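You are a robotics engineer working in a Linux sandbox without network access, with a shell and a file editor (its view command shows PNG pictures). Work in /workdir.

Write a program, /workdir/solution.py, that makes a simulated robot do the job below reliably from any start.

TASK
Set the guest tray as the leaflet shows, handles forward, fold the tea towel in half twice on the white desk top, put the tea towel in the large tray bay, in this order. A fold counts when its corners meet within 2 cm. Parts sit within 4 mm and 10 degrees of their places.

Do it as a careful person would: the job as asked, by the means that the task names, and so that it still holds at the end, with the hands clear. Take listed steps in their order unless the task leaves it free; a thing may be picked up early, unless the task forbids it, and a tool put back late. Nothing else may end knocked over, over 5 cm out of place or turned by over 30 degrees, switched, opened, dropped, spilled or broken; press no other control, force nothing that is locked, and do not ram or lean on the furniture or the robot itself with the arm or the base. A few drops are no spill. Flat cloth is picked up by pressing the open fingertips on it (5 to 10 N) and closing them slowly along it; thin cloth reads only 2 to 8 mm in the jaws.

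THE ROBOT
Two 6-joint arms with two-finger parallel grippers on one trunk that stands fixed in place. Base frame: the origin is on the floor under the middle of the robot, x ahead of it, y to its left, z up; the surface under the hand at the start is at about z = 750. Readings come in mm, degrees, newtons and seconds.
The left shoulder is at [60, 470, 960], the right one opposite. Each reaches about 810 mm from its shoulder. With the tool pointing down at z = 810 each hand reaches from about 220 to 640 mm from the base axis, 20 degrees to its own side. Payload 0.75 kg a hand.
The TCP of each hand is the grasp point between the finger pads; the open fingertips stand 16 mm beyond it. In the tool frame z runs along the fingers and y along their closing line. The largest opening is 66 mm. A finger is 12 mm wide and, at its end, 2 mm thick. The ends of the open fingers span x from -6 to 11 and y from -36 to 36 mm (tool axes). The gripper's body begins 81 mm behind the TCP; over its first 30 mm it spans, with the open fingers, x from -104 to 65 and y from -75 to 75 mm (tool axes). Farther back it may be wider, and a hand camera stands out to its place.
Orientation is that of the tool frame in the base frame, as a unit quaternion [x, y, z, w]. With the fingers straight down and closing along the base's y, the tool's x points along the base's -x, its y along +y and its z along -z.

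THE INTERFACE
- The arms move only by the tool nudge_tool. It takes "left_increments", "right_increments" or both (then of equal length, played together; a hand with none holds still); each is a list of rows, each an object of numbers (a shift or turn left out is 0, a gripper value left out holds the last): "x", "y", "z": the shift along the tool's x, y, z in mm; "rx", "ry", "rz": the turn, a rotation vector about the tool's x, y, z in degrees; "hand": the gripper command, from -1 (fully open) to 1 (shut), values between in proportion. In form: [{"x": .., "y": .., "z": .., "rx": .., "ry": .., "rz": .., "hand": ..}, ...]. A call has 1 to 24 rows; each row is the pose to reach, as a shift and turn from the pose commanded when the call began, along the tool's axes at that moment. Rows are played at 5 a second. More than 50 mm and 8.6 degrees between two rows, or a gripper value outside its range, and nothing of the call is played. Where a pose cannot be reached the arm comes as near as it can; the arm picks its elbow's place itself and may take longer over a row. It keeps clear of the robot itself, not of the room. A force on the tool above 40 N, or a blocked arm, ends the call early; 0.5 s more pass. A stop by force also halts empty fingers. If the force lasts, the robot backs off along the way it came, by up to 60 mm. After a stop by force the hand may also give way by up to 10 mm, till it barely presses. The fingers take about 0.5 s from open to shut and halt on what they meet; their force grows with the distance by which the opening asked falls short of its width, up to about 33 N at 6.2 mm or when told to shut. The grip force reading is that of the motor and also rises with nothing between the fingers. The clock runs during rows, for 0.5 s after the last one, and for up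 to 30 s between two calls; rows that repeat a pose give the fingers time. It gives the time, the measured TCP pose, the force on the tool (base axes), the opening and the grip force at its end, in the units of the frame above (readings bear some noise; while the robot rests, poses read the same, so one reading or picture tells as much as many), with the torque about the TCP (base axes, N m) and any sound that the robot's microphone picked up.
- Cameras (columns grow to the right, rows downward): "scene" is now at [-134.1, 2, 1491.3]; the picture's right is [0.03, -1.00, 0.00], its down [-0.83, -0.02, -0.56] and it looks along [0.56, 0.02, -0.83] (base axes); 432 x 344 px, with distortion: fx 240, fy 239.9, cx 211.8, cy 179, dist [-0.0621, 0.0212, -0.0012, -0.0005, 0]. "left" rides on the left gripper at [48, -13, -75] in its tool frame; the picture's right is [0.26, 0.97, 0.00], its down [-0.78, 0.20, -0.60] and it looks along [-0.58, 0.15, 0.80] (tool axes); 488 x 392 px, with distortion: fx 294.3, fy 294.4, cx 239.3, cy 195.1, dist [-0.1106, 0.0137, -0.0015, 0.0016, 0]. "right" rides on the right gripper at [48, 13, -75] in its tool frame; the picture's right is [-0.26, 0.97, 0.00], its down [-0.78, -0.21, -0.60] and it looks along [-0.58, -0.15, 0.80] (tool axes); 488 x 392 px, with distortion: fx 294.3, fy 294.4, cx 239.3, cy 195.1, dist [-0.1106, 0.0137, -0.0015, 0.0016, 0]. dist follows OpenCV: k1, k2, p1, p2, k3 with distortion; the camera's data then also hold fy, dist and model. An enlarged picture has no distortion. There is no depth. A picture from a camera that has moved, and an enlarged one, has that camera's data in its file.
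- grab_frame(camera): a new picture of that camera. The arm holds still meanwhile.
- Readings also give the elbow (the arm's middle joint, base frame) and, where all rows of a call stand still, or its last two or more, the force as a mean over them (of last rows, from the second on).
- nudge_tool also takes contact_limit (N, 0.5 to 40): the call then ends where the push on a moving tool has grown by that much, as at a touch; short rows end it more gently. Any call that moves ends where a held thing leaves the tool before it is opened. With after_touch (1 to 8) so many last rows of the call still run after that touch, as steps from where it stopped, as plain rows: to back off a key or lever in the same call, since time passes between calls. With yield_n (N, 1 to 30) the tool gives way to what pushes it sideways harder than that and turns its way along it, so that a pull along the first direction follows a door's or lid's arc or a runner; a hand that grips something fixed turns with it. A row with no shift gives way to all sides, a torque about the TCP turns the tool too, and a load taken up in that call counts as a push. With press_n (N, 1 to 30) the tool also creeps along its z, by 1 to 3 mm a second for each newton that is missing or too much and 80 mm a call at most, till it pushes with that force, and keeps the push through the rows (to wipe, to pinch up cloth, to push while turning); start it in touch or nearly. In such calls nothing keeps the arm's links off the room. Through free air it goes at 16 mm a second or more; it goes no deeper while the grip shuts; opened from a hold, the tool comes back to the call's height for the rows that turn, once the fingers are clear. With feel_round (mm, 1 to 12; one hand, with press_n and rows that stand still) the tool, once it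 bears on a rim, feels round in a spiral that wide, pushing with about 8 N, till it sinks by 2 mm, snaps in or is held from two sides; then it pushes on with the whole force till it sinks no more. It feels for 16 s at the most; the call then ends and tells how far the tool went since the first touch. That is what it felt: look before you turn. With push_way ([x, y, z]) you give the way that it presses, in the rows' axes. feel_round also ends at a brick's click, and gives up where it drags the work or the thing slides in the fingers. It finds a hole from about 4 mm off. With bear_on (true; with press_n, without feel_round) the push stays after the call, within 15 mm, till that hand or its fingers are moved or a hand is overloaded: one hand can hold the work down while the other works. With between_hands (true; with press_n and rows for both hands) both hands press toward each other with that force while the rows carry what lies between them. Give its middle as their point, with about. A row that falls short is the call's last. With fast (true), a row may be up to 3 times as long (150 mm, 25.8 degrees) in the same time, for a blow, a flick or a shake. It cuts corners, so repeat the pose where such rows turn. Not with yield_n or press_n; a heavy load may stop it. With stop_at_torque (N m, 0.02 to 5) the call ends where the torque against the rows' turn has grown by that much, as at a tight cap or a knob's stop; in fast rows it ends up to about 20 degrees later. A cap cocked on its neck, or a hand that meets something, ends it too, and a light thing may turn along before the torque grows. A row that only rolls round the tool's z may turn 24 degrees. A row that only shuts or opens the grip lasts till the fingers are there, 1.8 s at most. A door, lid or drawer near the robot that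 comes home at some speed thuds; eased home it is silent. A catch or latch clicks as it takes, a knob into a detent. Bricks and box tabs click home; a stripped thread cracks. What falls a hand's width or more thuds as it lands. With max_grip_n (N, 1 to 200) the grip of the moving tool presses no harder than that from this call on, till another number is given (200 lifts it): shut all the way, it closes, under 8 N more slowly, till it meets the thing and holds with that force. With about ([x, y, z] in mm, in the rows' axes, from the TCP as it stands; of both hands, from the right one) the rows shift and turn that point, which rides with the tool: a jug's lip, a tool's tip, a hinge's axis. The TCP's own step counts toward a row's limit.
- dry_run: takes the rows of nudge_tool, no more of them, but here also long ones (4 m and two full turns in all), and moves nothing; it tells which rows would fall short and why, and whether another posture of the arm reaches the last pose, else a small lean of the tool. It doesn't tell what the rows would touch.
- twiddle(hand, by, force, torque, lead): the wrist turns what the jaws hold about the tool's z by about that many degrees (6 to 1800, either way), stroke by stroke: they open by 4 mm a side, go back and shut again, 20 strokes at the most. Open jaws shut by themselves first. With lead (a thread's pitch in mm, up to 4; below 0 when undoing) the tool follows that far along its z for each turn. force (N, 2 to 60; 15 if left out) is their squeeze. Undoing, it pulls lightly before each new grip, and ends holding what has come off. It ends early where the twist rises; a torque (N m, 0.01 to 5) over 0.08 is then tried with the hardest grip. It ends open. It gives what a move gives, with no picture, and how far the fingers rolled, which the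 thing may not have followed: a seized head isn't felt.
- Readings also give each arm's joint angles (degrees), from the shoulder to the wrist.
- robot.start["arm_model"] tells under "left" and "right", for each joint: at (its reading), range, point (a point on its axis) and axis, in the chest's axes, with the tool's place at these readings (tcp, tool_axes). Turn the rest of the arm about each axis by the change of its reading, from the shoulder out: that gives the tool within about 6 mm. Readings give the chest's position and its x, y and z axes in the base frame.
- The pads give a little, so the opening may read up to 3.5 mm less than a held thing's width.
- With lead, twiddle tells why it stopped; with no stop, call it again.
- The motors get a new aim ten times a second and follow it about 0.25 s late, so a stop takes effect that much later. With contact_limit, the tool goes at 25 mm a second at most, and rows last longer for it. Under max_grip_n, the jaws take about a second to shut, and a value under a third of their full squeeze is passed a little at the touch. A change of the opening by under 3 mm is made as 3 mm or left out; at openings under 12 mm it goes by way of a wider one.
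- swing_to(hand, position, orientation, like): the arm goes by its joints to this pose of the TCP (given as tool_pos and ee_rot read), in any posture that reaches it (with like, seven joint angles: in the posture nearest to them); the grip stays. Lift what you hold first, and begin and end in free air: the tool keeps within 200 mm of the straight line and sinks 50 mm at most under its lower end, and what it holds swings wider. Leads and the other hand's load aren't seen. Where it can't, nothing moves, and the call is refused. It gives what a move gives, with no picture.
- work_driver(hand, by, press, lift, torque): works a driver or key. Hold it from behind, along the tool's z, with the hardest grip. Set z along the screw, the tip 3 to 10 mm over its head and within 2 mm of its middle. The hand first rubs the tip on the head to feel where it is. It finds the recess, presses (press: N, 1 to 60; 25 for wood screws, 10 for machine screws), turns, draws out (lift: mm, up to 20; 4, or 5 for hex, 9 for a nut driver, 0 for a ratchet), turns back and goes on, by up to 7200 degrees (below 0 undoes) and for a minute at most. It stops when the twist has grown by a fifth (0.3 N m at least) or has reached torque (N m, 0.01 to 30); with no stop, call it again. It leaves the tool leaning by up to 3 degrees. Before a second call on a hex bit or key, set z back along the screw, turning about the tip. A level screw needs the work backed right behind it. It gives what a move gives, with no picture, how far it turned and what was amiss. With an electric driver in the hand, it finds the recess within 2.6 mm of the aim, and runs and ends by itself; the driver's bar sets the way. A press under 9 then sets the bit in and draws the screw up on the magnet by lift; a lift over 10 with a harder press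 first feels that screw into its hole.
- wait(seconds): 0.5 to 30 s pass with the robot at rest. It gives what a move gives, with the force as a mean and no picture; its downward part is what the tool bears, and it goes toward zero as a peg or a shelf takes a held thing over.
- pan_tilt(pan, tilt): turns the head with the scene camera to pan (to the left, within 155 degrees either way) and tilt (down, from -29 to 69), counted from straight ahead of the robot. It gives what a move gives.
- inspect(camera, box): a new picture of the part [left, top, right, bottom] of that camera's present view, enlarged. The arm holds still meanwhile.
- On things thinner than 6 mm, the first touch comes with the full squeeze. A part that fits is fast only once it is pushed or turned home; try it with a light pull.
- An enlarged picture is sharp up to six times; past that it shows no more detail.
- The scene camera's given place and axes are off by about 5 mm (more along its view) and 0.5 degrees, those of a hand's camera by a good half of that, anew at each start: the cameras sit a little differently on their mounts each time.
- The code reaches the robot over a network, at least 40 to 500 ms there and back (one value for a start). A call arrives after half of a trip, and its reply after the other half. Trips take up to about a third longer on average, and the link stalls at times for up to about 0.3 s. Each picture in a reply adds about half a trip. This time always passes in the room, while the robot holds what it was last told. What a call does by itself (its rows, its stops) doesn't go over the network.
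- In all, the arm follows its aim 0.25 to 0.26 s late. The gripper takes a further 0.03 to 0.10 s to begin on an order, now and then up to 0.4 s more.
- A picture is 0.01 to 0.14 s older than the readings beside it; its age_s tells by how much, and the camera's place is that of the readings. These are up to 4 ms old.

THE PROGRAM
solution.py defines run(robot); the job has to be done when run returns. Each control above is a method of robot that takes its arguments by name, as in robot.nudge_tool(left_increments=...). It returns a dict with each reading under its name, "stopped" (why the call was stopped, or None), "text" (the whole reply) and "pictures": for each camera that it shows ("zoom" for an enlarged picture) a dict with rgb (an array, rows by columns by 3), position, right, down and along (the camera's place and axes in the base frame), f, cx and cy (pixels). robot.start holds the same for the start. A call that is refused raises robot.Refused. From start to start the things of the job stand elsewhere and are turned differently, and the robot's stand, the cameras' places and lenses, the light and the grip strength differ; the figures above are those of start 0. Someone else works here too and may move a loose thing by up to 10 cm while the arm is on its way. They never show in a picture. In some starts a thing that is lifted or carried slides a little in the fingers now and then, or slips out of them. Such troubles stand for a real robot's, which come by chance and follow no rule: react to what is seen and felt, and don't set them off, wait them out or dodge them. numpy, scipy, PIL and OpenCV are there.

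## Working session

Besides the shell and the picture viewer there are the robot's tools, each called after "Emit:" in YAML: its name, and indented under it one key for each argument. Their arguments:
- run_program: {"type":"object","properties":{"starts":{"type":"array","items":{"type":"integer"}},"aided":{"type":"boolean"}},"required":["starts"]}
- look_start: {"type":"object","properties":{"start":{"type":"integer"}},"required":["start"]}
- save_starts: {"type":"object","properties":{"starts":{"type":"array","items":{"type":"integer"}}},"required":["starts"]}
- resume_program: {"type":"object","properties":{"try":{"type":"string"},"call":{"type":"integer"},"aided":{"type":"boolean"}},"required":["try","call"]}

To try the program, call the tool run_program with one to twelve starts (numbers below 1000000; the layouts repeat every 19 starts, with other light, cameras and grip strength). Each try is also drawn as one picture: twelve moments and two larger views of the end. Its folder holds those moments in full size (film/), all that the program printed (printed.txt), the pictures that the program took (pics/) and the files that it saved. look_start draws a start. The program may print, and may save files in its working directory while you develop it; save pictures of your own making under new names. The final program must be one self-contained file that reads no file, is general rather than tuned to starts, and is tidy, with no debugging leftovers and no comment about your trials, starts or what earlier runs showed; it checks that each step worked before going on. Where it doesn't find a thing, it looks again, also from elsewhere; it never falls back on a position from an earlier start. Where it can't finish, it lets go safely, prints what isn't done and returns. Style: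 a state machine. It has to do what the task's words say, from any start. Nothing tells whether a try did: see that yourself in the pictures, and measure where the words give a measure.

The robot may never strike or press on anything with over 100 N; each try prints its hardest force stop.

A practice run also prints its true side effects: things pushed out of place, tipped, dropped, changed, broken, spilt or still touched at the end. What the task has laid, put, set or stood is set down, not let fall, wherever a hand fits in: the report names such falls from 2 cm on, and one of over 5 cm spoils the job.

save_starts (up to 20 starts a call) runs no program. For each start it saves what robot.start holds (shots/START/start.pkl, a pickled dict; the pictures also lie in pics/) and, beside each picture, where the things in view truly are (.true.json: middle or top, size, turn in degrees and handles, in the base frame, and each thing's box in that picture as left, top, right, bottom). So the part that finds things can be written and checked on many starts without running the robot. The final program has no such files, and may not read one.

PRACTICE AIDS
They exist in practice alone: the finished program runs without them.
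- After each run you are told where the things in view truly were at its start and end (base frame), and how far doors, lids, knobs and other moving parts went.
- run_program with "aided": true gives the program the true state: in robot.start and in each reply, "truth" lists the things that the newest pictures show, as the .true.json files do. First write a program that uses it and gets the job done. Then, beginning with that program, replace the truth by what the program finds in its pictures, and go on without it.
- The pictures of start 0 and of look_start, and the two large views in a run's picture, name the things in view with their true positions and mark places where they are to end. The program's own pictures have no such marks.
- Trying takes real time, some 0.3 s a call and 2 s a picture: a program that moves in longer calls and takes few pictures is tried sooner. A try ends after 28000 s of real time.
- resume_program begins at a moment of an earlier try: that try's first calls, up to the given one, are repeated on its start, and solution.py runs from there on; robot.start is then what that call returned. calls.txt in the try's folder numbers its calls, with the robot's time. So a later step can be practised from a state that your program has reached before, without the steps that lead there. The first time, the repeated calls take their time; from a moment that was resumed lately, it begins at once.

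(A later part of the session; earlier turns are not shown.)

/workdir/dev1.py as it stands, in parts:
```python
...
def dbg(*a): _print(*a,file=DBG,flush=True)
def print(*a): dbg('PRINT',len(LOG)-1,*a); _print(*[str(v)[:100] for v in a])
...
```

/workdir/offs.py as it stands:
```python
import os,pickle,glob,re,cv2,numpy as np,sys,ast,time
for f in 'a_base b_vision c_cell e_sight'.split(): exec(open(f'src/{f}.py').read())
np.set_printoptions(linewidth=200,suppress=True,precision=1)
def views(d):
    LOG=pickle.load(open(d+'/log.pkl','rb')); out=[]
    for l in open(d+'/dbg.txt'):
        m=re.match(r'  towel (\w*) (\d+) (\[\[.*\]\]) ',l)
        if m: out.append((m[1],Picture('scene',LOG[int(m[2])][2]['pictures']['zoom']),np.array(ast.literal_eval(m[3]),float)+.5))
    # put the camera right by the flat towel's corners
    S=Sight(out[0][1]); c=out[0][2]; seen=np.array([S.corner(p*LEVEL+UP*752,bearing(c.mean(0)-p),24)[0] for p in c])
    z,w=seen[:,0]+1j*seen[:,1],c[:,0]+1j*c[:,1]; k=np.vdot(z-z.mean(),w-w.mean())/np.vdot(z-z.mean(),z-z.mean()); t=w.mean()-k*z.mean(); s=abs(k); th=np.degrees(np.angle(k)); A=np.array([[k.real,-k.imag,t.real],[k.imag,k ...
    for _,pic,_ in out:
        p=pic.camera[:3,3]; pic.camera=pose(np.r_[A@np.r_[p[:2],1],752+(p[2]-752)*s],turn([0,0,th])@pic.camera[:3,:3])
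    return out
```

```bash
cd /workdir && cat src/e_sight.py
```

```text
# ------------------------------------------------------------ seeing the towel

TOWEL_LENGTH, TOWEL_WIDTH = 416.0, 296.0
TOWEL_LEVEL = DESK + 3


def patch(xs, ys, step=4.0):
    """Grid points that fill a level rectangle, given by its ranges in x and y."""
    return np.mgrid[xs[0]:xs[1]:step, ys[0]:ys[1]:step, 0:1].reshape(3, -1).T


def lying(point, degrees):
    """A level frame on the towel, with its x along this bearing."""
    return pose(point * LEVEL + TOWEL_LEVEL * UP, turn([0, 0, degrees]))


class Sight:
    """A picture read as cloth: the towel is warmer in tone than the desk, and its stripes are green."""

    def __init__(self, picture):
        self.picture = picture
        red, green, blue = np.moveaxis(np.log(cv2.GaussianBlur(picture.rgb, (0, 0), .7) + 6), -1, 0)
        warmth, stripes = green - blue, green - red
        lit = (green > np.percentile(green, 85) - .7) & (picture.clear > .99)
        desk = lit & (abs(warmth - np.percentile(warmth[lit], 15)) < .04)
        warmth, stripes = warmth - np.median(warmth[desk]), stripes - np.median(stripes[desk])
        cloth = np.clip((warmth - np.maximum(.5 * stripes, -1.5 * stripes - .02) - .068) / .04, -1, 1)
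        told = ((green > np.median(green[desk]) - 1.1) | (stripes > .15)) * picture.clear
        self.features = np.dstack([cloth, np.clip(stripes / .12, 0, 2), np.ones_like(cloth)]) * told[..., None]

    def at(self, points):
        """For each point: towel (1) or not (-1), how green, and whether the picture tells."""
        return sample(self.features, self.picture.pixels(points))

    def outline(self, low=SEARCH_LOW, high=SEARCH_HIGH):
        """Points round the largest striped patch within a box."""
        points = self.picture.plan(TOWEL_LEVEL, low, high, 1.5)[0]
        cloth, stripes, _ = np.moveaxis(self.at(points), -1, 0)
        mask = cv2.morphologyEx((cloth > 0).astype(np.uint8), cv2.MORPH_OPEN, np.ones((3, 3), np.uint8))
        contours = cv2.findContours(mask, cv2.RETR_EXTERNAL, cv2.CHAIN_APPROX_NONE)[0]
        for contour in sorted(contours, key=cv2.contourArea, reverse=True):
            inside = cv2.drawContours(np.zeros_like(mask), [contour], 0, 1, cv2.FILLED) > 0
            if cv2.contourArea(contour) > 4000 and np.mean(stripes[inside] > .4) > .15:
                return points[contour[:, 0, 1], contour[:, 0, 0]]
        raise Trouble("the towel is not to be seen")

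    def corner(self, near, inward, reach):
        """The best square corner about a point: its place, the bearing that halves it, and its fit (up to 1)."""
        places = near + np.c_[square_of_shifts(reach, 1), np.zeros((2 * reach + 1) ** 2)]
        along, across = np.arange(3, 42, 4.)[:, None, None], np.array([1.5, 4, 7])[:, None]
        rated = []
        for halving in inward + np.arange(-30, 31, 5):
            a, b = heading([halving - 45, halving + 45])
            fits = 0
            for side in (1, -1):
                probes = np.vstack([(along + side * 3) * a + side * across * b, (along + side * 3) * b + side * across * a])
                fits = fits + side * self.at(places[:, None] + probes.reshape(-1, 3))[..., 0].mean(1) / 2
            rated.append((fits.max(), places[fits > fits.max() - .01].mean(0), halving))
        fit, place, halving = max(rated, key=lambda entry: entry[0])
        return place, halving, fit

    def far_edge(self, corner):
        """Where the strip ends on its creased side, measured along it from a frame at its far corner."""
        cloth = self.at(apply(corner, patch((-35, 30), (-135, -100), 1)))[:, 0]
        return np.flatnonzero(cloth.reshape(65, -1).mean(1) > 0).max(initial=0) - 35

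    def pattern(self, frame, marks):
        """Those marks (in a frame on the towel) that the picture tells of, and how they look."""
        looks = self.at(apply(frame, marks))
        return marks[looks[:, 2] > .99], looks[looks[:, 2] > .99]

    def match(self, pattern, frame, ahead=(-18, 18), aside=18, swing=4):
        """Slide a frame to where the picture shows a pattern best; gives the frame and the fit (up to 1)."""
        marks, looks = pattern
        middle = pose(marks.mean(0))
        shifts, angles = patch((ahead[0], ahead[1] + 1), (-aside, aside + 1), 4), np.arange(-swing, swing + .1, 2)
        for _ in range(2):
            rated = []
            for angle in angles:
                turned = apply(spun(middle, angle) @ inverse(middle), marks)
                seen = self.at(apply(frame, shifts[:, None] + turned))
                fits = (np.exp(-2 * ((seen - looks) ** 2).sum(-1)) + .5 * (1 - seen[..., 2])).mean(1)
                rated.append((fits.max(), shifts[np.argmax(fits)], angle))
            fit, shift, angle = max(rated, key=lambda entry: entry[0])
            shifts, angles = shift + patch((-3, 3.1), (-3, 3.1), 1), angle + np.arange(-1.5, 1.6, .25)
        return frame @ pose(shift) @ spun(middle, angle) @ inverse(middle), fit


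class Shape:
    """How the towel lies. Its frame is at the near left corner, with x along the left edge."""

    def __init__(self, sight):
        self.sight, outline = sight, sight.outline()
        guess = (cv2.minAreaRect(outline[:, :2].astype(np.float32))[2] + 45) % 90 - 45
        near, far = (sight.corner(outline[np.argmax(outline @ heading(guess + outward))], guess + outward + 180, 10)[0]
                     for outward in (135, 45))
        self.frame, self.length = lying(near, bearing(far - near)), np.linalg.norm(far - near)
        self.outline = apply(inverse(self.frame), outline)
        self.width = -self.outline[:, 1].min()
        self.area = cv2.contourArea(self.outline[:, :2].astype(np.float32))
        self.bearing, self.along, self.left = bearing(far - near), self.frame[:3, 0], self.frame[:3, 1]

    def point(self, along, across):
        """The point so far along the left edge, and so far in from it."""
        return apply(self.frame, (along, -across, 0))

    def measures(self, length, width, within):
        """Whether the outline is a rectangle of about this size."""
        return (abs(self.length - length) < within and abs(self.width - width) < within
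                and self.area > .9 * (length - within / 2) * (width - within / 2))

    def near_end(self, across):
        """How far along lies the near end, so far in from the left edge."""
        lane = self.outline[abs(self.outline[:, 1] + across) < 6, 0]
        return np.median(lane[lane < lane.min() + 8])

    def right_edge(self, along):
        """How far in from the left edge lies the right one, so far along."""
        lane = -self.outline[abs(self.outline[:, 0] - along) < 12, 1]
        return np.median(lane[lane > lane.max() - 8])

    def flap(self, way):
        """The corner of the near (-1) or far (1) flap, if it sticks out past the crease, and its inward bearing."""
        inward, waist = 58 if way > 0 else 110, min(map(self.right_edge, self.length / 2 + np.arange(-40, 41, 10)))
        half = self.outline[way * (self.outline[:, 0] - self.length / 2) > -10]
        if -half[:, 1].min() < waist + 17:
            return None
        half = half[half[:, 1] < half[:, 1].min() + 12]
        place, halving, fit = self.sight.corner(apply(self.frame, half[np.argmin(half @ heading(inward))]), self.bearing + inward, 12)
        return (place, halving) if fit > .6 else None
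```

```bash
cd /workdir && python3 cmp4.py 033; cat sv2.py | head -50; cat dev1.py
```

```text
380/0 72 B 105 | sl 408x300/1.00 M/1.9 -200,-193 N/1.9 (9,-8) F/1.9 (15,-4)(4,-6) X/5.2 (6,-2)(-2,-8)(3,-6)=9/14 B/4.4 (0,1)(-8,-5)(2,-5)=10/12
381/1 60 B 105 | M/2.1 -206,-185 N/1.8 (9,-10) F/1.8 (16,-6)(2,-2) X/6.6 (-48,-6)(-25,-10)(2,0)=50/52 cuff (4,-2)(-3,-6)(2,0)=8/13 B/6.6 (-14,3)(-15,-6)(-6,2)=16/18
383/3 72 B 80 | M/2.1 -205,-162 N/2.1 (7,-4) F/2.3 (32,5)(12,-53) X/5.3 (-13,10)(-23,6)(10,-53)=67/67 cuff (-13,10)(-23,6)(10,-53)=67/67 cuff (-9,9)(-22,6)(11,-54)=68/68 cuff (-8,10)(-22,6)(11,-54)=68/68 B/7.2 (-18,9)(-25,11)(6,-59)=76/76
384/4 60 B 80 | M/2.0 -208,-189 N/2.0 (8,-12) F/1.7 (20,-6)(5,-10) X/2.0 !did_not_get_both_plies (15,-6)(3,-9) X/2.3 !did_not_get_both_plies (11,-5)(4,-8) X/3.5 (-51,-6)(-29,-10)(2,-7)=53/55 cuff (5,-4)(4,-11)(2,-6)=12/14 B/5.8 (1,-1)(-2,-10)(1,-5)=10/13
386/6 72 B 105 | M/2.0 -207,-186 N/1.8 (6,-6) F/1.8 (16,2)(-3,-8) X/2.2 !did_not_get_both_plies (10,2)(-4,-8) X/2.0 !did_not_get_both_plies (10,2)(-4,-7) X/5.3 (3,-1)(2,2)(-1,-1)=4/16 cuff (4,1)(2,2)(-1,-1)=5/16 cuff (4,1)(2,2)(-1,-1)=5/16 cuff (4,1)(2,2)(-1,-1)=5/16 B/4.4 (0,5)(-1,2)(-1,-1)=6/14
387/7 60 B 105 | M/2.4 -208,-189 N/2.6 (9,-8) F/2.0 (20,0)(0,-10) X/6.3 (-52,-4)(-2,-2)(-2,-9)=51/54 cuff (4,-1)(-2,0)(1,-6)=7/13 cuff (4,-1)(-2,0)(1,-6)=7/13 cuff (4,-1)(-2,0)(1,-6)=7/13 B/7.0 (-9,3)(-10,2)(-1,-5)=11/14
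388/8 72 B 80 | sl 410x297/1.00 M/2.2 -208,-194 N/1.7 (9,-12) F/1.7 (17,-6)(6,-11) X/5.6 (7,-6)(-1,-11)(5,-11)=12/12 B/4.2 (-6,1)(-7,-9)(3,-9)=13/15
390/10 60 B 80 | M/1.9 -202,-190 N/1.9 (7,-9) F/1.9 (12,-6)(1,0) X/5.1 (-41,0)(-6,0)(-5,8)=41/48 cuff (-9,5)(-6,0)(-5,8)=10/18 cuff (-9,5)(-6,0)(-5,8)=10/18 cuff (-9,5)(-6,0)(-5,8)=10/17 B/4.4 (-21,12)(-18,5)(-13,13)=24/27
391/11 72 B 105 | M/2.2 -207,-196 N/2.2 (12,-12) F/1.7 (17,-8)(5,-8) X/6.2 !did_not_get_both_plies (15,-7)(1,-6) X/3.6 (-46,-21)(7,-12)(3,-5)=53/63 cuff (-69,-24)(4,-11)(3,-5)=74/74 cuff (-62,-19)(4,-11)(3,-5)=66/67 cuff (10,-1)(4,-11)(2,-5)=12/16 B/4.5 (11,1)(14,-2)(2,-4)=14/17
393/13 60 B 105 | M/2.0 -207,-190 N/2.0 (4,-11) F/1.8 (14,-1)(4,-2) X/2.4 !did_not_get_both_plies (8,-2)(2,2) X/2.0 !did_not_get_both_plies (8,-3)(2,2) X/3.6 (-52,9)(-43,5)(0,3)=52/53 cuff (-50,4)(3,3)(2,3)=52/54 cuff (0,7)(3,3)(2,3)=7/11 B/6.4 (-3,11)(-1,4)(-1,4)=11/15
396/16 72 B 80 | sl 412x299/1.00 M/2.4 -205,-190 N/2.4 (12,-10) F/1.9 (17,-6)(4,-9) X/3.6 (5,1)(-1,-7)(5,-9)=10/14 B/6.1 (-8,10)(-10,-2)(-1,-5)=16/18
397/17 60 B 80 | M/2.0 -208,-184 N/2.0 (5,-7) F/2.0 (16,1)(-3,-9) X/3.1 (-60,-4)(-13,-5)(-9,7)=60/62 cuff (-8,-4)(-9,-4)(-8,9)=13/19 cuff (-7,-3)(-10,-3)(-8,9)=12/16 cuff (-7,-3)(-10,-3)(-8,9)=12/16 B/4.3 (-19,4)(-18,1)(-10,17)=19/22
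# sv2.py RUN step[#n],.. [starts]: raw survey pictures after the given steps
exec(open('offs.py').read())
cols=[]; run=sys.argv[1]; S=float(os.environ.get('S',1.25))
for d in sorted(glob.glob(f'runs/{run}_*'),key=lambda s:int(s.split('start')[1])):
    n=d.split('start')[1]
    if sys.argv[3:] and n not in sys.argv[3:]: continue
    LOG=pickle.load(open(d+'/log.pkl','rb')); SEEN={i:(cam,c) for i,cam,c in pickle.load(open(d+'/seen.pkl','rb'))}; ims=[]; step='begin'; L={}
    for l in open(d+'/dbg.txt'):
        if l.startswith('STEP'): w=l.split(); step=dict(slide='sl',carry_middle='M',lay_flap='F' if w[2:3]==['1'] else 'N',fold_across='X',open_cuff='C',move_to_bay='B').get(w[1],w[1])
        if l.startswith('SURVEY'): L.setdefault(step,[]).append(int(l.split()[1]))
    for tag in sys.argv[2].split(','):
        name,_,k=tag.partition('#'); H=250 if name in'XCB' else 470; Wd=250 if name not in('sl','begin') else 250
        if name not in L or int(k or -1)>=len(L[name]): ims.append(np.zeros((int(np.ceil(H/S)),int(np.ceil(Wd/S)),3),np.uint8)); continue
        i=L[name][int(k or -1)]; pic=Picture('scene',LOG[i][2]['pictures']['zoom']); pic.camera,c=SEEN[i]; o=Sight(pic).outline(); m=(o.min(0)+o.max(0))/2
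        s,t=np.meshgrid(np.arange(H/2,-H/2,-S),np.arange(Wd/2,-Wd/2,-S),indexing='ij'); pts=m+s[...,None]*[1,0,0]+t[...,None]*[0,1,0]; pts[...,2]=756
        rgb=sample(pic.rgb,pic.pixels(pts)); im=np.clip(rgb*150/np.median(rgb),0,255).astype(np.uint8)[:,:,::-1].copy(); cv2.putText(im,f'{n} {tag}',(3,12),0,.4,(0,0,255),1); ims.append(im)
    cols.append(np.vstack(ims))
cv2.imwrite('v/a.png',np.hstack(cols))

import pickle, time
LOG = []
class Rec:
    def __init__(s, robot): s.r = robot; s.start = robot.start; s.Refused = robot.Refused; LOG.append(('start', {}, robot.start)); s.truth = robot.start.get('truth'); s.clock=0
    def __getattr__(s, n):
        def f(**k):
            r = getattr(s.r, n)(**k); LOG.append((n, k, r))
            if r.get('truth'): s.truth = r['truth']
            s.clock=r.get('clock',s.clock)
            return r
        return f
np.set_printoptions(linewidth=200, suppress=True, precision=1)
DBG=open('dbg.txt','w')
_print=print
def dbg(*a): _print(*a,file=DBG,flush=True)
def print(*a): dbg('PRINT',len(LOG)-1,*a); _print(*[str(v)[:100] for v in a])
_learn=World.learn
def learn(self,picture,*a,**k):
    self.reset(self.jitter,0,JITTER_SPREAD); c0=self.frames(picture,self.x)[0]; r=_learn(self,picture,*a,**k)
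    d=np.eye(4) if c0 is None else inverse(c0)@self.frames(picture,self.x)[0]
    dbg('   learn',len(LOG)-1,picture.name,len(r[0]),'missed',[str(m) for m in r[1]],'jump',d[:3,3],turn_vector(d),'jit',np.round(abs(self.x[self.jitter]/JITTER_SPREAD).max(),1)); return r
World.learn=learn
def run(robot):
    t = time.time()
    try: main(Rec(robot))
    except Exception as e:
        import traceback; dbg(traceback.format_exc()); print('CRASH',repr(e))
    finally:
        pickle.dump(LOG, open('log.pkl', 'wb')); print('real', round(time.time() - t), 'cpu', round(time.process_time()))
```

```bash
cd /workdir && S=1.5 python3 sv2.py 034 F,X#0,X,B && python3 -c "
import cv2; print(cv2.imread('v/a.png').shape)"
```

```text
(815, 2004, 3)
```

View /workdir/v/a.png

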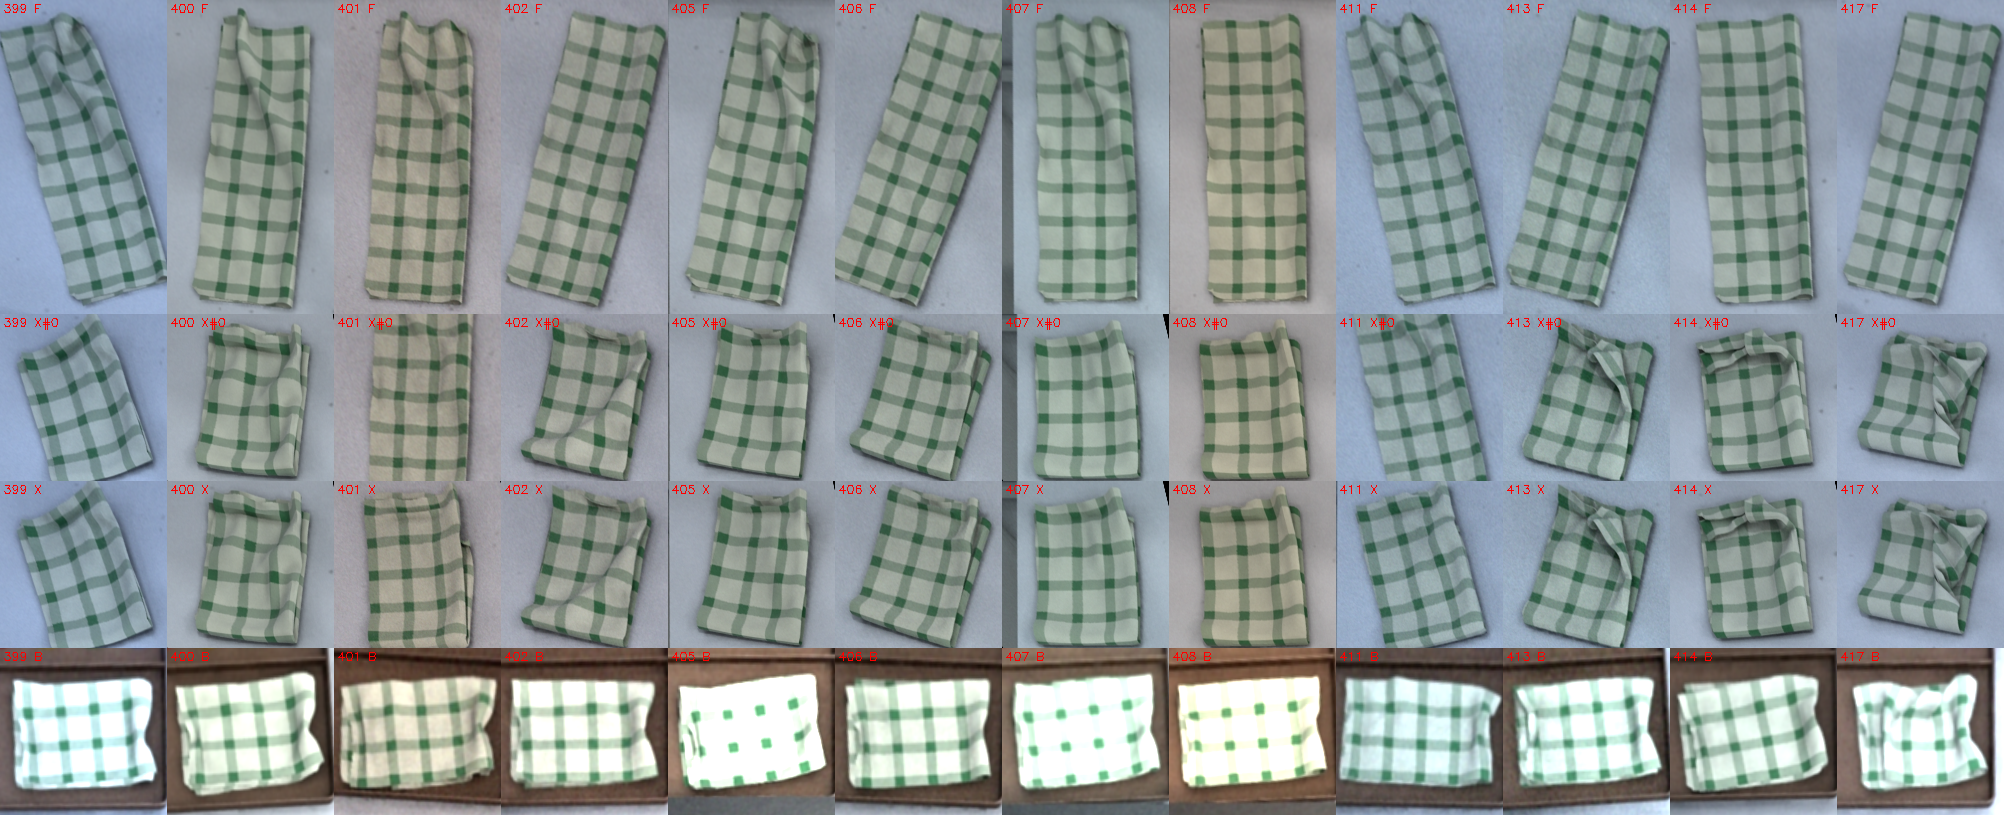

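```bash
cd /workdir && grep -l STAGE runs/*/dbg.txt | cut -d/ -f2 | cut -d_ -f1 | uniq -c; for d in $(grep -l STAGE runs/03[0-4]*/dbg.txt | head -30); do echo -n "$(echo $d | cut -d/ -f2) $(grep VARIANT $d | cut -c9-) "; grep 'STAGE B' $d | awk '{printf "%s ", $3}'; echo; done; ls runs | cut -d_ -f1 | uniq -c | tr '\n' ' '; ls
```

```text
     12 030
     11 032
030_start323 0 150 N 0 0 1 X 44 B 0 36 (9,5) (6,7) (4,7) (0,13) 
030_start324 20 150 N 0 30 1 X 44 B 0 36 (-2,8) (-4,11) (-6,14) (-8,18) 
030_start325 40 150 N -45 0 0 X 36 B 0 36 (-15,-7) (-16,-7) (-21,-1) (-25,1) (-26,8) 
030_start326 0 130 N 45 0 0 X 36 B 1 36 (-14,-4) (-13,-7) (-14,-4) (-16,-3) (-18,1) 
030_start328 20 130 N 0 0 1 X 44 B 1 36 (2,-6) (6,-5) (4,-6) (4,-4) (-1,1) 
030_start330 40 130 N 0 30 1 X 44 B 1 36 (-6,-3) (-5,-5) 
030_start331 0 150 N -45 0 0 X 36 B 0 52 (-9,18) (-11,18) (-13,21) (-15,23) 
030_start332 20 150 N 45 0 0 X 36 B 0 52 (-3,19) (-5,19) (-9,23) (-11,26) 
030_start334 40 150 N 0 0 1 X 44 B 0 52 (-11,-1) (-12,0) (-12,0) (-11,1) 
030_start335 0 130 N 0 30 1 X 44 B 1 52 (4,26) (-2,26) (-3,27) (-3,30) (-4,35) 
030_start338 20 130 N -45 0 0 X 36 B 1 52 (-8,6) (-10,5) (-8,6) (-12,9) (-16,14) 
030_start339 40 130 N 45 0 0 X 36 B 1 52 (-15,-15) (-11,-17) (-13,-15) (-14,-13) (-18,-6) 
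032_start361 4 N -4 B 110 (36,-23) (35,-25) (35,-23) (35,-16) 
032_start362 10 N -4 B 160 (14,-1) (16,-4) (13,10) (-2,21) 
032_start364 4 N 4 B 230 (23,-32) (19,-35) (20,-36) (41,5) 
032_start366 10 N 4 B 110 (0,-8) (1,-8) (-1,-3) (-2,-2) 
032_start368 10 N -4 B 230 (9,-33) (14,-34) (14,-33) (36,1) 
032_start369 4 N 4 B 110 (5,-5) (5,-5) (3,0) (0,2) 
032_start370 10 N 4 B 160 (11,1) (13,0) (13,12) (0,20) 
032_start373 4 N -4 B 230 (15,-28) (10,-28) (10,-29) (26,-6) 
032_start375 10 N -4 B 110 (1,0) (2,1) (-1,6) (-2,5) 
032_start376 4 N 4 B 160 (-2,-18) (-3,-17) (-2,-5) (-7,-1) 
032_start379 10 N 4 B 230 (14,-22) (14,-27) (14,-26) (38,-7) 
      1 002       1 003       1 004       1 005       3 006      10 007       3 008       5 009       6 010      10 011      10 012       8 013      12 014      12 015      12 016      12 017      12 018      12 019      12 020      12 021      12 022       2 023       6 024       4 025      12 026      12 027       8 028      12 029      12 030      12 031      12 032      12 033      12 034 an1.py
an10.py
an11.py
an12.py
an13.py
an14.py
an2.py
an20.py
an21.py
an22.py
an23.py
an24.py
an3.py
an30.py
an31.py
an32.py
an33.py
an4.py
an5.py
an6.py
an7.py
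an8.py
an9.py
cl.py
cl2.py
cl3.py
cl4.py
cl5.py
cl6.py
cmp.py
cmp2.py
cmp3.py
cmp4.py
dev0.py
dev1.py
dump1.py
e1.py
e10.py
e11.py
e12.py
e13.py
e14.py
e15.py
e2.py
e3.py
e4.py
e5.py
e6.py
e7.py
e8.py
e9.py
ed.py
hand.py
kin.py
last.sh
mk.sh
mock.py
mont.py
names.py
off1.py
off10.py
off11.py
off12.py
off13.py
off14.py
off2.py
off3.py
off4.py
off5.py
off6.py
off7.py
off8.py
off9.py
offplan.py
offs.py
p1.py
p2.py
p3.py
p4.py
pics
plan.py
replay.py
runs
sheet.py
shots
show.sh
smoke.py
smoke2.py
smoke3.py
solution.py
src
src_v1
start0
sv.py
sv2.py
sv3.py
sv4.py
sv5.py
tile.py
tv.py
tv2.py
tv3.py
tv4.py
v
vis0.py
vis1.py
```

```bash
cd /workdir && cat > an34.py <<'E'
import glob,sys,re,ast,numpy as np
for run in sys.argv[1:]:
  for d in sorted(glob.glob(f'runs/{run}_*'),key=lambda s:int(s.split('start')[1])):
    n=int(d.split('start')[1]); step='b'; out={}; var=''; tz=None; sh={}
    for l in open(d+'/dbg.txt'):
        if l.startswith('VARIANT'): var=l[8:].strip()
        if l.startswith('STEP'): w=l.split(); step=dict(slide='sl',carry_middle='M',lay_flap='F' if w[2:3]==['1'] else 'N',fold_across='X',open_cuff='C',move_to_bay='B').get(w[1],w[1])
        if l.startswith('  towel'): tz=float(l.split()[-1]); c=np.array(ast.literal_eval(l[l.index('[['):l.index(']]')+2]))
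        if l.startswith('SURVEY'): out[step]=(tz,c); sh[step]=l[l.index(']]')+2:].split()
    if 'F' not in out: continue
    c=out['F'][1]; u=(c[3]-c[0])[:2]; u=u/np.linalg.norm(u); v=np.array([-u[1],u[0]]); c0=out.get('sl',out['b'])[1]
    f=lambda w:'(%d,%d)'%(round(w[:2]@u),round(w[:2]@v))
    print(n,n%19,var[:14],'| bear',sh['F'][-1],'x',c[3][0],'topF',out['F'][0]-750,'z2',c[2][2]-750,'c2',f(c[2]-c[3]),'c3moved',f(c[3]-c0[3]),'c0moved',f(c[0]-c0[0]),sh['F'][0])
E
python3 an34.py 030 031 032 033 034
```

```text
323 0 0 150 N 0 0 1  | bear 19 x 686 topF 27.0 z2 4 c2 (0,1) c3moved (9,-14) c0moved (7,-4) 419x202/0.76
324 1 20 150 N 0 30  | bear -1 x 729 topF 18.0 z2 9 c2 (-4,2) c3moved (2,-6) c0moved (-1,-5) 416x217/0.74
326 3 0 130 N 45 0 0 | bear -11 x 733 topF 29.0 z2 6 c2 (-2,-1) c3moved (4,-14) c0moved (0,-3) 416x201/0.75
328 5 20 130 N 0 0 1 | bear 6 x 679 topF 15.0 z2 4 c2 (-4,4) c3moved (6,-9) c0moved (3,13) 412x154/0.97
331 8 0 150 N -45 0  | bear 4 x 693 topF 26.0 z2 4 c2 (-2,9) c3moved (9,-13) c0moved (7,-2) 415x204/0.76
332 9 20 150 N 45 0  | bear 7 x 680 topF 28.0 z2 2 c2 (5,-9) c3moved (5,-11) c0moved (5,-5) 417x214/0.73
335 12 0 130 N 0 30 1 | bear 16 x 693 topF 24.0 z2 4 c2 (0,-4) c3moved (4,-11) c0moved (-1,-6) 413x201/0.76
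338 15 20 130 N -45 0 | bear 6 x 739 topF 14.0 z2 8 c2 (-3,-3) c3moved (9,-11) c0moved (7,7) 418x152/0.97
342 0 12 -16 N -3 X  | bear 19 x 671 topF 12.0 z2 8 c2 (-3,3) c3moved (3,-15) c0moved (4,6) 416x150/0.98
343 1 18 -16 N 5 X 3 | bear -4 x 730 topF 15.0 z2 15 c2 (-13,3) c3moved (5,-17) c0moved (4,13) 419x151/0.97
345 3 12 -16 N 13 X  | bear -12 x 738 topF 32.0 z2 20 c2 (-5,-4) c3moved (10,-16) c0moved (5,12) 425x156/0.91
347 5 18 -16 N -3 X  | bear 6 x 681 topF 14.0 z2 3 c2 (0,0) c3moved (8,-8) c0moved (7,8) 416x151/0.98
348 6 12 -16 N 5 X 3 | bear -11 x 713 topF 24.0 z2 10 c2 (-171,-182) c3moved (4,-17) c0moved (2,7) 414x182/0.84
350 8 12 -10 N -3 X  | bear 2 x 695 topF 14.0 z2 11 c2 (-3,5) c3moved (6,-11) c0moved (7,5) 418x150/0.98
351 9 18 -10 N 5 X 3 | bear 5 x 697 topF 12.0 z2 8 c2 (0,1) c3moved (6,-10) c0moved (7,4) 419x149/0.98
354 12 12 -10 N 13 X  | bear 14 x 694 topF 11.0 z2 3 c2 (1,11) c3moved (5,-13) c0moved (5,6) 417x153/0.98
356 14 18 -10 N -3 X  | bear -12 x 719 topF 14.0 z2 14 c2 (-14,2) c3moved (7,-15) c0moved (5,13) 413x155/0.97
357 15 12 -10 N 5 X 3 | bear 6 x 742 topF 13.0 z2 4 c2 (-4,15) c3moved (12,-20) c0moved (10,9) 414x155/0.96
360 18 18 -10 N 13 X  | bear -10 x 704 topF 16.0 z2 10 c2 (-4,9) c3moved (7,-18) c0moved (5,5) 416x154/0.96
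361 0 4 N -4 B 110 | bear 20 x 673 topF 15.0 z2 2 c2 (6,-13) c3moved (6,-11) c0moved (6,4) 416x152/0.97
362 1 10 N -4 B 160 | bear -4 x 739 topF 23.0 z2 16 c2 (-11,4) c3moved (14,-18) c0moved (13,11) 420x151/0.97
364 3 4 N 4 B 230 | bear -13 x 734 topF 25.0 z2 2 c2 (3,-15) c3moved (6,-16) c0moved (3,12) 412x147/0.96
366 5 10 N 4 B 110 | bear 4 x 678 topF 20.0 z2 20 c2 (-6,-11) c3moved (5,-12) c0moved (3,17) 427x146/0.98
367 6 4 N -4 B 160 | bear -10 x 712 topF 26.0 z2 12 c2 (-176,-180) c3moved (3,-15) c0moved (0,5) 424x179/0.84
368 7 10 N -4 B 230 | bear -18 x 742 topF 15.0 z2 10 c2 (3,-10) c3moved (10,-7) c0moved (10,6) 424x151/0.96
369 8 4 N 4 B 110 | bear 1 x 697 topF 14.0 z2 14 c2 (2,-13) c3moved (9,-9) c0moved (8,10) 433x147/0.97
370 9 10 N 4 B 160 | bear 3 x 696 topF 13.0 z2 9 c2 (6,-9) c3moved (5,-9) c0moved (6,7) 430x148/0.97
373 12 4 N -4 B 230 | bear 14 x 697 topF 15.0 z2 13 c2 (-2,-12) c3moved (10,-6) c0moved (9,5) 424x149/0.96
375 14 10 N -4 B 110 | bear -15 x 720 topF 15.0 z2 4 c2 (2,-1) c3moved (8,-14) c0moved (6,11) 418x150/0.97
376 15 4 N 4 B 160 | bear 4 x 741 topF 31.0 z2 14 c2 (-2,-12) c3moved (11,-14) c0moved (8,9) 433x143/0.96
379 18 10 N 4 B 230 | bear -11 x 706 topF 14.0 z2 2 c2 (7,-9) c3moved (7,-11) c0moved (6,10) 422x150/0.96
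380 0 72 B 105 | bear 18 x 679 topF 14.0 z2 3 c2 (4,-6) c3moved (9,-14) c0moved (11,9) 419x150/0.97
381 1 60 B 105 | bear -6 x 732 topF 16.0 z2 6 c2 (2,-2) c3moved (6,-14) c0moved (6,14) 421x148/0.97
383 3 72 B 80 | bear -9 x 738 topF 26.0 z2 8 c2 (12,-53) c3moved (7,-4) c0moved (4,-1) 418x147/0.96
384 4 60 B 80 | bear -13 x 741 topF 16.0 z2 4 c2 (5,-10) c3moved (10,-8) c0moved (7,10) 425x147/0.97
386 6 72 B 105 | bear -12 x 719 topF 17.0 z2 13 c2 (-3,-8) c3moved (8,-8) c0moved (7,9) 423x152/0.96
387 7 60 B 105 | bear -19 x 743 topF 16.0 z2 13 c2 (0,-10) c3moved (11,-8) c0moved (9,8) 427x149/0.96
388 8 72 B 80 | bear 1 x 698 topF 15.0 z2 6 c2 (6,-11) c3moved (10,-9) c0moved (10,9) 426x148/0.97
390 10 60 B 80 | bear 1 x 721 topF 30.0 z2 7 c2 (1,0) c3moved (7,-15) c0moved (6,9) 420x148/0.96
391 11 72 B 105 | bear 5 x 714 topF 15.0 z2 4 c2 (5,-8) c3moved (6,-12) c0moved (5,15) 418x151/0.97
393 13 60 B 105 | bear -7 x 719 topF 17.0 z2 3 c2 (4,-2) c3moved (8,-13) c0moved (6,11) 420x147/0.98
396 16 72 B 80 | bear 9 x 683 topF 14.0 z2 3 c2 (4,-9) c3moved (8,-12) c0moved (9,15) 420x152/0.97
397 17 60 B 80 | bear -5 x 715 topF 24.0 z2 15 c2 (-3,-9) c3moved (8,-12) c0moved (8,6) 430x148/0.93
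399 0 0 A 1 | bear 16 x 677 topF 32.0 z2 13 c2 (2,-10) c3moved (9,-14) c0moved (10,9) 433x145/0.96
400 1 18 A 0 | bear -5 x 733 topF 25.0 z2 13 c2 (0,-9) c3moved (7,-13) c0moved (7,6) 424x149/0.95
401 2 34 A 1 | bear -3 x 732 topF 24.0 z2 5 c2 (4,-6) c3moved (8,-18) c0moved (7,7) 419x145/0.97
402 3 0 A 1 | bear -14 x 733 topF 15.0 z2 7 c2 (2,-5) c3moved (5,-15) c0moved (3,13) 420x151/0.96
405 6 18 A 1 | bear -10 x 721 topF 31.0 z2 13 c2 (-1,-12) c3moved (11,-11) c0moved (9,8) 430x144/0.95
406 7 34 A 0 | bear -19 x 739 topF 17.0 z2 7 c2 (4,-8) c3moved (10,-16) c0moved (7,8) 422x150/0.96
407 8 0 A 1 | bear 1 x 693 topF 27.0 z2 3 c2 (4,-2) c3moved (7,-15) c0moved (6,6) 419x146/0.97
408 9 18 A 1 | bear 2 x 704 topF 13.0 z2 7 c2 (4,-6) c3moved (9,-11) c0moved (8,6) 425x150/0.97
411 12 34 A 1 | bear 12 x 696 topF 25.0 z2 4 c2 (4,-3) c3moved (7,-15) c0moved (7,7) 421x146/0.97
413 14 0 A 0 | bear -14 x 717 topF 15.0 z2 9 c2 (7,-8) c3moved (4,-12) c0moved (3,8) 427x145/0.98
414 15 18 A 1 | bear 4 x 746 topF 15.0 z2 14 c2 (-12,6) c3moved (16,-29) c0moved (13,13) 422x154/0.97
417 18 34 A 1 | bear -13 x 704 topF 16.0 z2 8 c2 (2,-7) c3moved (6,-14) c0moved (5,10) 420x148/0.97
```

```bash
cd /workdir && cat ed.py; grep -n -A8 "STEP open_cuff" runs/034_start417/dbg.txt | head -30; python3 - <<'E'
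import pickle,numpy as np
np.set_printoptions(precision=1,suppress=True,linewidth=200)
L=pickle.load(open('runs/034_start417/log.pkl','rb'))
import re
n=[int(l.split()[1]) for l in open('runs/034_start417/dbg.txt') if l.startswith('PRINT') and 'short' in l][0]
for i in range(n-4,n+2):
    nm,k,r=L[i]; print(i,nm,len(k.get('left_increments',[])),r.get('left_tool_pos'),r.get('left_joint angles'),r.get('stopped'),r['text'][:300].replace('\n',' ') if i==n else '')
E
```

```text
def sub(f,a,b):
    f='/workdir/'+f; s=open(f).read(); assert s.count(a)==1,(f,a,s.count(a)); open(f,'w').write(s.replace(a,b))
def between(f,a,b,new):
    f='/workdir/'+f; s=open(f).read(); assert s.count(a)==1,(f,a,s.count(a)); i=s.index(a); j=s.index(b,i) if b else len(s); open(f,'w').write(s[:i]+new+s[j:])
A,B,C,D,E,F,G='src/a_base.py src/b_vision.py src/c_cell.py src/d_parts.py src/e_sight.py src/f_cloth.py src/g_job.py'.split()
72:STEP open_cuff 0
73-PRINT 105 open_cuff: the left hand fell short of its aim
74-  towel 110 [[590, 505, 754], [580, 512, 751], [577, 521, 753], [576, 527, 751]] 0.23 786.0
75-  towel 111 [[590, 505, 754], [580, 512, 751], [577, 521, 753], [576, 527, 751]] 0.23 786.0
76-SURVEY 111 [[590, 505, 754], [580, 512, 751], [577, 521, 753], [576, 527, 751]] 174x169/0.93 at [431.8 574.8] -21
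77-    match [-4.5 -4.7] -6.5 fit 0.74
78-    match [ -2.3 -13.9] 5.2 fit 0.81
79-    match [ -5.3 -11.7] 3.0 fit 0.74
80:STEP open_cuff 1
81-  towel 118 [[591, 505, 754], [580, 512, 751], [577, 521, 753], [576, 527, 751]] 0.22 786.0
82-  towel 119 [[591, 505, 754], [580, 512, 751], [577, 521, 753], [576, 527, 751]] 0.22 786.0
83-SURVEY 119 [[591, 505, 754], [580, 512, 751], [577, 521, 753], [576, 527, 751]] 172x167/0.95 at [430.5 573. ] -19
84-    match [-9.9 -6.9] -4.7 fit 0.74
85-    match [ 1.3 -6.7] -0.5 fit 0.78
86-    match [ -1.5 -12.4] 2.5 fit 0.73
87:STEP open_cuff 2
88-  towel 128 [[590, 505, 754], [580, 512, 751], [577, 521, 753], [576, 527, 751]] 0.22 786.0
89-  towel 129 [[590, 505, 754], [580, 512, 751], [577, 521, 753], [576, 527, 751]] 0.22 786.0
90-SURVEY 129 [[590, 505, 754], [580, 512, 751], [577, 521, 753], [576, 527, 751]] 174x167/0.94 at [431. 573.] -20
91-    match [-7.7 -2.7] -7.0 fit 0.74
92-    match [ 1.4 -9.3] 2.5 fit 0.78
93-    match [ -3.7 -14.3] 5.5 fit 0.72
94-STEP move_to_bay 0
95-    pressed 135 [-3.4 -0.6 -5.1] roll 1.8
101 nudge_tool 22 [425.5, 479.9, 913.3] [-13.0, 1.2, 0.0, 122.0, 29.4, 47.9, 83.8] None 
102 nudge_tool 21 [480.4, 473.0, 812.3] [-8.4, 19.1, 0.0, 123.4, 53.6, 21.4, 164.9] None 
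103 nudge_tool 4 [479.6, 472.6, 812.3] [-8.4, 19.1, 0.0, 123.4, 53.3, 21.6, 164.9] None 
104 nudge_tool 9 [479.9, 471.8, 778.1] [-8.0, 25.1, 0.0, 120.8, 51.4, 21.2, 167.1] None 
105 nudge_tool 15 [501.1, 450.8, 774.3] [-4.6, 28.1, 0.0, 115.8, 46.8, 22.0, 172.5] None clock: 254.9 left_tool_pos: [501.1, 450.8, 774.3] left_ee_rot: [0.919, 0.324, 0.131, 0.18] left_wrist_force: [-5.4, 1.0, -0.9] left_moment: [0.17, -0.12, -0.4] left_opening: 0.0 left_finger_force: 25.6 left_joint angles: [-4.6, 28.1, 0.0, 115.8, 46.8, 22.0, 172.5] left_elbow: [253.1, 486.1, 1197.1] 
106 nudge_tool 3 [503.6, 449.1, 775.8] [-4.4, 28.0, 0.0, 115.5, 46.8, 22.1, 172.4] None 
```

```bash
cd /workdir && cat src/c_cell.py
```

```text
# --------------------------------------------------------------- work cell

TRAY_FLOOR, TRAY_RIM = DESK + 5, DESK + 20
PLATE_EDGE, PLATE_TOP = 190.0, 835.0
RINGS_TO_BAY, RINGS_TO_MIDDLE, TRAY_HALF = 171.0, 116.0, np.array([160.0, 145.0])
SEARCH_LOW, SEARCH_HIGH = np.array([180.0, -620.0]), np.array([800.0, 660.0])
SHEET_HALF_WIDTH, SHEET_LENGTH, SHEET_SLOPE = 210.0, 300.0, np.array([0.49, 0.0, 0.872])
SHEET_TO_WALL = 172.0


def box_corners(low, high, top=DESK + 70):
    return np.array([(x, y, z) for x in (low[0], high[0]) for y in (low[1], high[1]) for z in (DESK, top)])


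def gripper_points(opening=66.0):
    """Points on the outside of the fingers and of the gripper's body, in the tool frame."""
    points = []
    for back in (0, 8, 16, 26, 36, 50, 65, 80, 97):
        points += [(x, side * (opening / 2 + y), 16 - back) for side in (1, -1) for y in (0, 2.5 + .41 * back)
                   for x in np.linspace(max(-3 - .35 * back, -28), min(8.5 + .22 * back, 24), 3)]
    for x, y, z in (((-30, 30), 75, (-81, -115)), ((-104, -50), 27, (-84, -140)), ((36, 66), 30, (-66, -100)),
                    ((-40, 50), 38, (-115, -200))):
        points += [(a, b, c) for a in np.linspace(*x, 4) for b in np.linspace(-y, y, 2 + y // 10) for c in z]
    return np.array(points, float)


GRIPPER = gripper_points()


class Cell:
    """The two arms, the cameras, and what is known of the desk."""

    def __init__(self, robot):
        self.robot, self.world = robot, World()
        self.arms = {side: Arm(robot, side, lambda side=side: self.world.x[self.world.arm[side]]) for side in SIDES}
        self.overview = Picture("scene", robot.start["pictures"]["scene"])
        self.first_sights = {side: Picture(side, robot.start["pictures"][side], self.arms[side]) for side in SIDES}
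        self.leaflet = None

    def photo(self, arm):
        picture = Picture(arm.side, self.robot.grab_frame(camera=arm.side)["pictures"][arm.side], arm)
        self.world.aim(picture)
        return picture

    def zoom(self, points):
        """An enlarged scene picture that takes in these points."""
        self.world.aim(self.overview)
        pixels = np.clip(self.overview.pixels(points), 0, np.array(self.overview.light.shape[::-1]) - 1)
        box = [int(value) for value in np.r_[pixels.min(0), np.ceil(pixels.max(0))]]
        picture = Picture("scene", self.robot.inspect(camera="scene", box=box)["pictures"]["zoom"])
        self.world.aim(picture)
        return picture

    def park(self, arm):
        """Take an arm up and aside, out of the scene camera's view."""
        outward = np.sign(SHOULDER[arm.side][1])
        aside = tool_pose(np.array([300, 540 * outward, DESK + 260]), 10 * outward, 0)
        if np.linalg.norm((arm.tool() - aside)[:3, 3]) > 30:
            self.travel(arm, aside)

    def make_way(self, arm=None):
        """Park every arm but this one."""
        for other in self.arms.values():
            if other is not arm:
                self.park(other)

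    def wall(self):
        """The x of the wall behind the desk, which the leaflet stands before."""
        return np.inf if self.leaflet is None else self.leaflet[0, 3] + SHEET_TO_WALL

    def clearance(self, points, but=(), floor=TRAY_RIM):
        """Least gap between the points (..., n, 3) and the floor, the robot's plate, the wall, the leaflet and the things."""
        world = self.world
        gaps = [points[..., 2] - floor, np.maximum(points[..., 0] - PLATE_EDGE, points[..., 2] - PLATE_TOP),
                self.wall() - points[..., 0]]
        for thing in world.holders + world.cups:
            if thing.found and thing not in but:
                offset = points - world.top(thing)
                gaps.append(np.maximum(np.linalg.norm(offset[..., :2], axis=-1) - thing.top_radius, offset[..., 2]))
                if thing.kind == "holder":
                    gaps.append(self.handle_gap(points, thing))
        if self.leaflet is not None:
            x, y, z = np.moveaxis(apply(inverse(self.leaflet), points), -1, 0)
            ahead = z * SHEET_SLOPE[0] - x * SHEET_SLOPE[2]
            gaps.append(np.max([ahead, abs(y) - SHEET_HALF_WIDTH, z - SHEET_LENGTH * SHEET_SLOPE[2]], 0) - 5)
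        return np.min(gaps, 0).min(-1)

    def handle_gap(self, points, holder):
        offset = points - self.world.top(holder) - 41 * heading(holder.handle())
        return np.maximum(np.linalg.norm(offset[..., :2], axis=-1) - 9, offset[..., 2])

    def travel(self, arm, goal, body=GRIPPER, but=()):
        """Move through free air to a pose, by the first of some routes that is clear."""
        start, end = arm.q, arm.solve(goal)
        if end is None:
            raise Trouble(f"a pose is beyond the reach of the {arm.side} arm")

        def gap(q):
            return self.clearance(apply(arm.tool(q), body), but)

        def lifted(q, height, back):
            tool = raised(arm.tool(q), height)
            tool[:2, 3] -= back * heading(q[0])[:2]
            return arm.solve(tool) if arm.margin(tool) > -8 else q

        wanted, rated = min(12, gap(start) - 2, gap(end) - 2), []
        for height, back in ((0, 0), (25, 0), (0, 50), (50, 0), (50, 60), (50, 130), (100, 30), (100, 130)):
            route = [start, lifted(start, height, back), lifted(end, height, back), end] if height + back else [start, end]
            least = min(gap(q) for a, b in zip(route, route[1:])
                        for q in np.linspace(a, b, 3 + int(abs(b - a).max() / 3)))
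            rated.append((least, route))
            if least >= wanted:
                break
        arm.swing(max(rated, key=lambda pair: pair[0])[1])

    def find_rings(self):
        """Find the tray by its four rings."""
        world, low, high = self.world, np.array([330.0, -260.0]), np.array([660.0, 320.0])
        for _ in range(2):
            picture = self.zoom(box_corners(low, high, DESK + 20))
            feet = [world.foot(ring) for ring in world.rings if world.spot(picture, ring, low, high, TRAY_FLOOR, .1)]
            if len(feet) < 2:
                low, high = SEARCH_LOW, SEARCH_HIGH
                continue
            low, high = np.min(feet, 0)[:2] - 110, np.max(feet, 0)[:2] + 110
        if len(world.learn(picture, world.rings)[0]) < 4:
            raise Trouble("the tray's rings were not found")

    def tray(self):
        """Pose of the tray: at the middle of the row of rings, x pointing away from the large bay."""
        feet = np.array([self.world.foot(ring) for ring in self.world.rings])
        row = np.linalg.svd(feet - feet.mean(0))[2][0]
        return pose(feet.mean(0), turn([0, 0, bearing(row * np.sign(row[1])) - 90]))

    def find_leaflet(self):
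        """Find the leaning sheet behind the tray by its outline: it is warmer in tone than the room."""
        middle = self.tray()[:3, 3] * [1, 1, 0] + [90, -70, DESK]
        picture = self.zoom(np.vstack([box_corners(middle - [60, 300, 0], middle + [0, 300, 0]), middle + [200, 0, 280]]))
        warmth = (picture.rgb[..., 0] - picture.rgb[..., 2]) / picture.light

        def outline(grow):
            corners = [side * (SHEET_HALF_WIDTH + grow) * heading(90) + up * SHEET_SLOPE for side, up in
                       ((1, -grow), (-1, -grow), (-1, SHEET_LENGTH + grow), (1, SHEET_LENGTH + grow))]
            return np.linspace(corners, np.roll(corners, 1, 0), 14)[1:-1].reshape(-1, 3)

        places, rated = middle + np.mgrid[-60:61:3, -120:121:3, 0:1].reshape(3, -1).T, []
        for yaw in range(-9, 10, 2):
            inside, outside = (sample(warmth, picture.pixels(places[:, None] + outline(grow) @ turn([0, 0, yaw]).T))
                               for grow in (-4, 4))
            scores = np.tanh((inside - outside) / .06).mean(1)
            rated.append((scores.max(), pose(places[np.argmax(scores)], turn([0, 0, yaw]))))
        score, self.leaflet = max(rated, key=lambda pair: pair[0])
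        if score < 0.25:
            raise Trouble("the leaflet was not found")

    def find_things(self, things):
        """Find holders and cups afresh, first beside the tray and then anywhere on the desk."""
        world, beside = self.world, self.tray()[1, 3] - 130
        for thing in things:
            thing.found = False
        for low, high in (((180, -600), (790, beside)), ((180, -640), (520, beside + 40)), ((450, -640), (800, beside + 40)),
                          ((180, beside - 40), (640, beside + 320)), ((180, beside + 240), (800, 660))):
            lost = [thing for thing in things if not thing.found]
            if not lost:
                break
            picture = self.zoom(box_corners(low, high))
            spotted = [thing for thing in lost if world.spot(picture, thing, low, high, DESK + 3, 3)]
            for thing in world.learn(picture, spotted + world.rings)[1]:
                thing.found = thing.kind == "ring"

    def touch_tray(self, shift):
        """Allow that a touch has slid the tray, and all that stands on it, by about `shift` mm."""
        world, to_tray = self.world, inverse(self.tray())
        world.jog([thing for thing in world.things if thing.found
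                   and (abs(apply(to_tray, world.foot(thing))[:2] + [RINGS_TO_MIDDLE, 0]) < TRAY_HALF).all()], shift)

    def check_things(self):
        """Look over the desk from above, and find anew whatever is not where it was."""
        world, loose, missed = self.world, self.world.holders + self.world.cups, []
        self.make_way()
        for near_tray in (True, False):
            group = [thing for thing in loose if thing.found and (world.foot(thing)[1] > self.tray()[1, 3] - 150) == near_tray]
            group += world.rings * near_tray
            if group:
                feet = np.array([world.foot(thing) for thing in group])
                missed += world.learn(self.zoom(box_corners(feet.min(0) - 60, feet.max(0) + 60)), group, near_tray)[1]
        for thing in loose:
            thing.found &= thing not in missed or bool(thing.kind == "holder" and world.cup_in(thing))
        self.find_things([thing for thing in loose if not thing.found])

    def calibrate(self, arm):
        """Show the rings to a hand's camera from several sides, to learn the errors of its arm."""
        world, tray, side = self.world, self.tray(), np.sign(SHOULDER[arm.side][1])
        world.seat_camera([self.first_sights[arm.side], self.photo(arm)])
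        views = [(25, 0, 18, (-50, 0, 185)), (45, -85, 8, (-70, 0, 130)), (50, -40, 30, (-20, 0, 125)),
                 (70, 25, 0, (-60, 0, 150)), (30, -15, 5, (-200, 0, 190))]
        if arm.side == "left":
            views += [(60, -55, 25, (-190, 0, 300)), (60, -100, 25, (-170, 0, 290))]
        confirmed = 0
        for along, yaw, lean, at in views:
            goal = tool_pose(apply(tray, (0, along * side, 0)), yaw * side, lean, at)
            for _ in range(20):
                if arm.margin(goal) < 12 or self.clearance(apply(goal, GRIPPER)) < 25:
                    goal[:3, 3] += 6 * unit(SHOULDER[arm.side] - goal[:3, 3])
            self.travel(arm, goal)
            picture = self.photo(arm)
            seen, _ = world.learn(picture, None if confirmed else world.rings, doubt=(64, 24, 12)[min(confirmed, 2)])
            confirmed += len(seen) >= 2
        if confirmed < 3:
            raise Trouble(f"the {arm.side} hand's camera did not find the rings")
```

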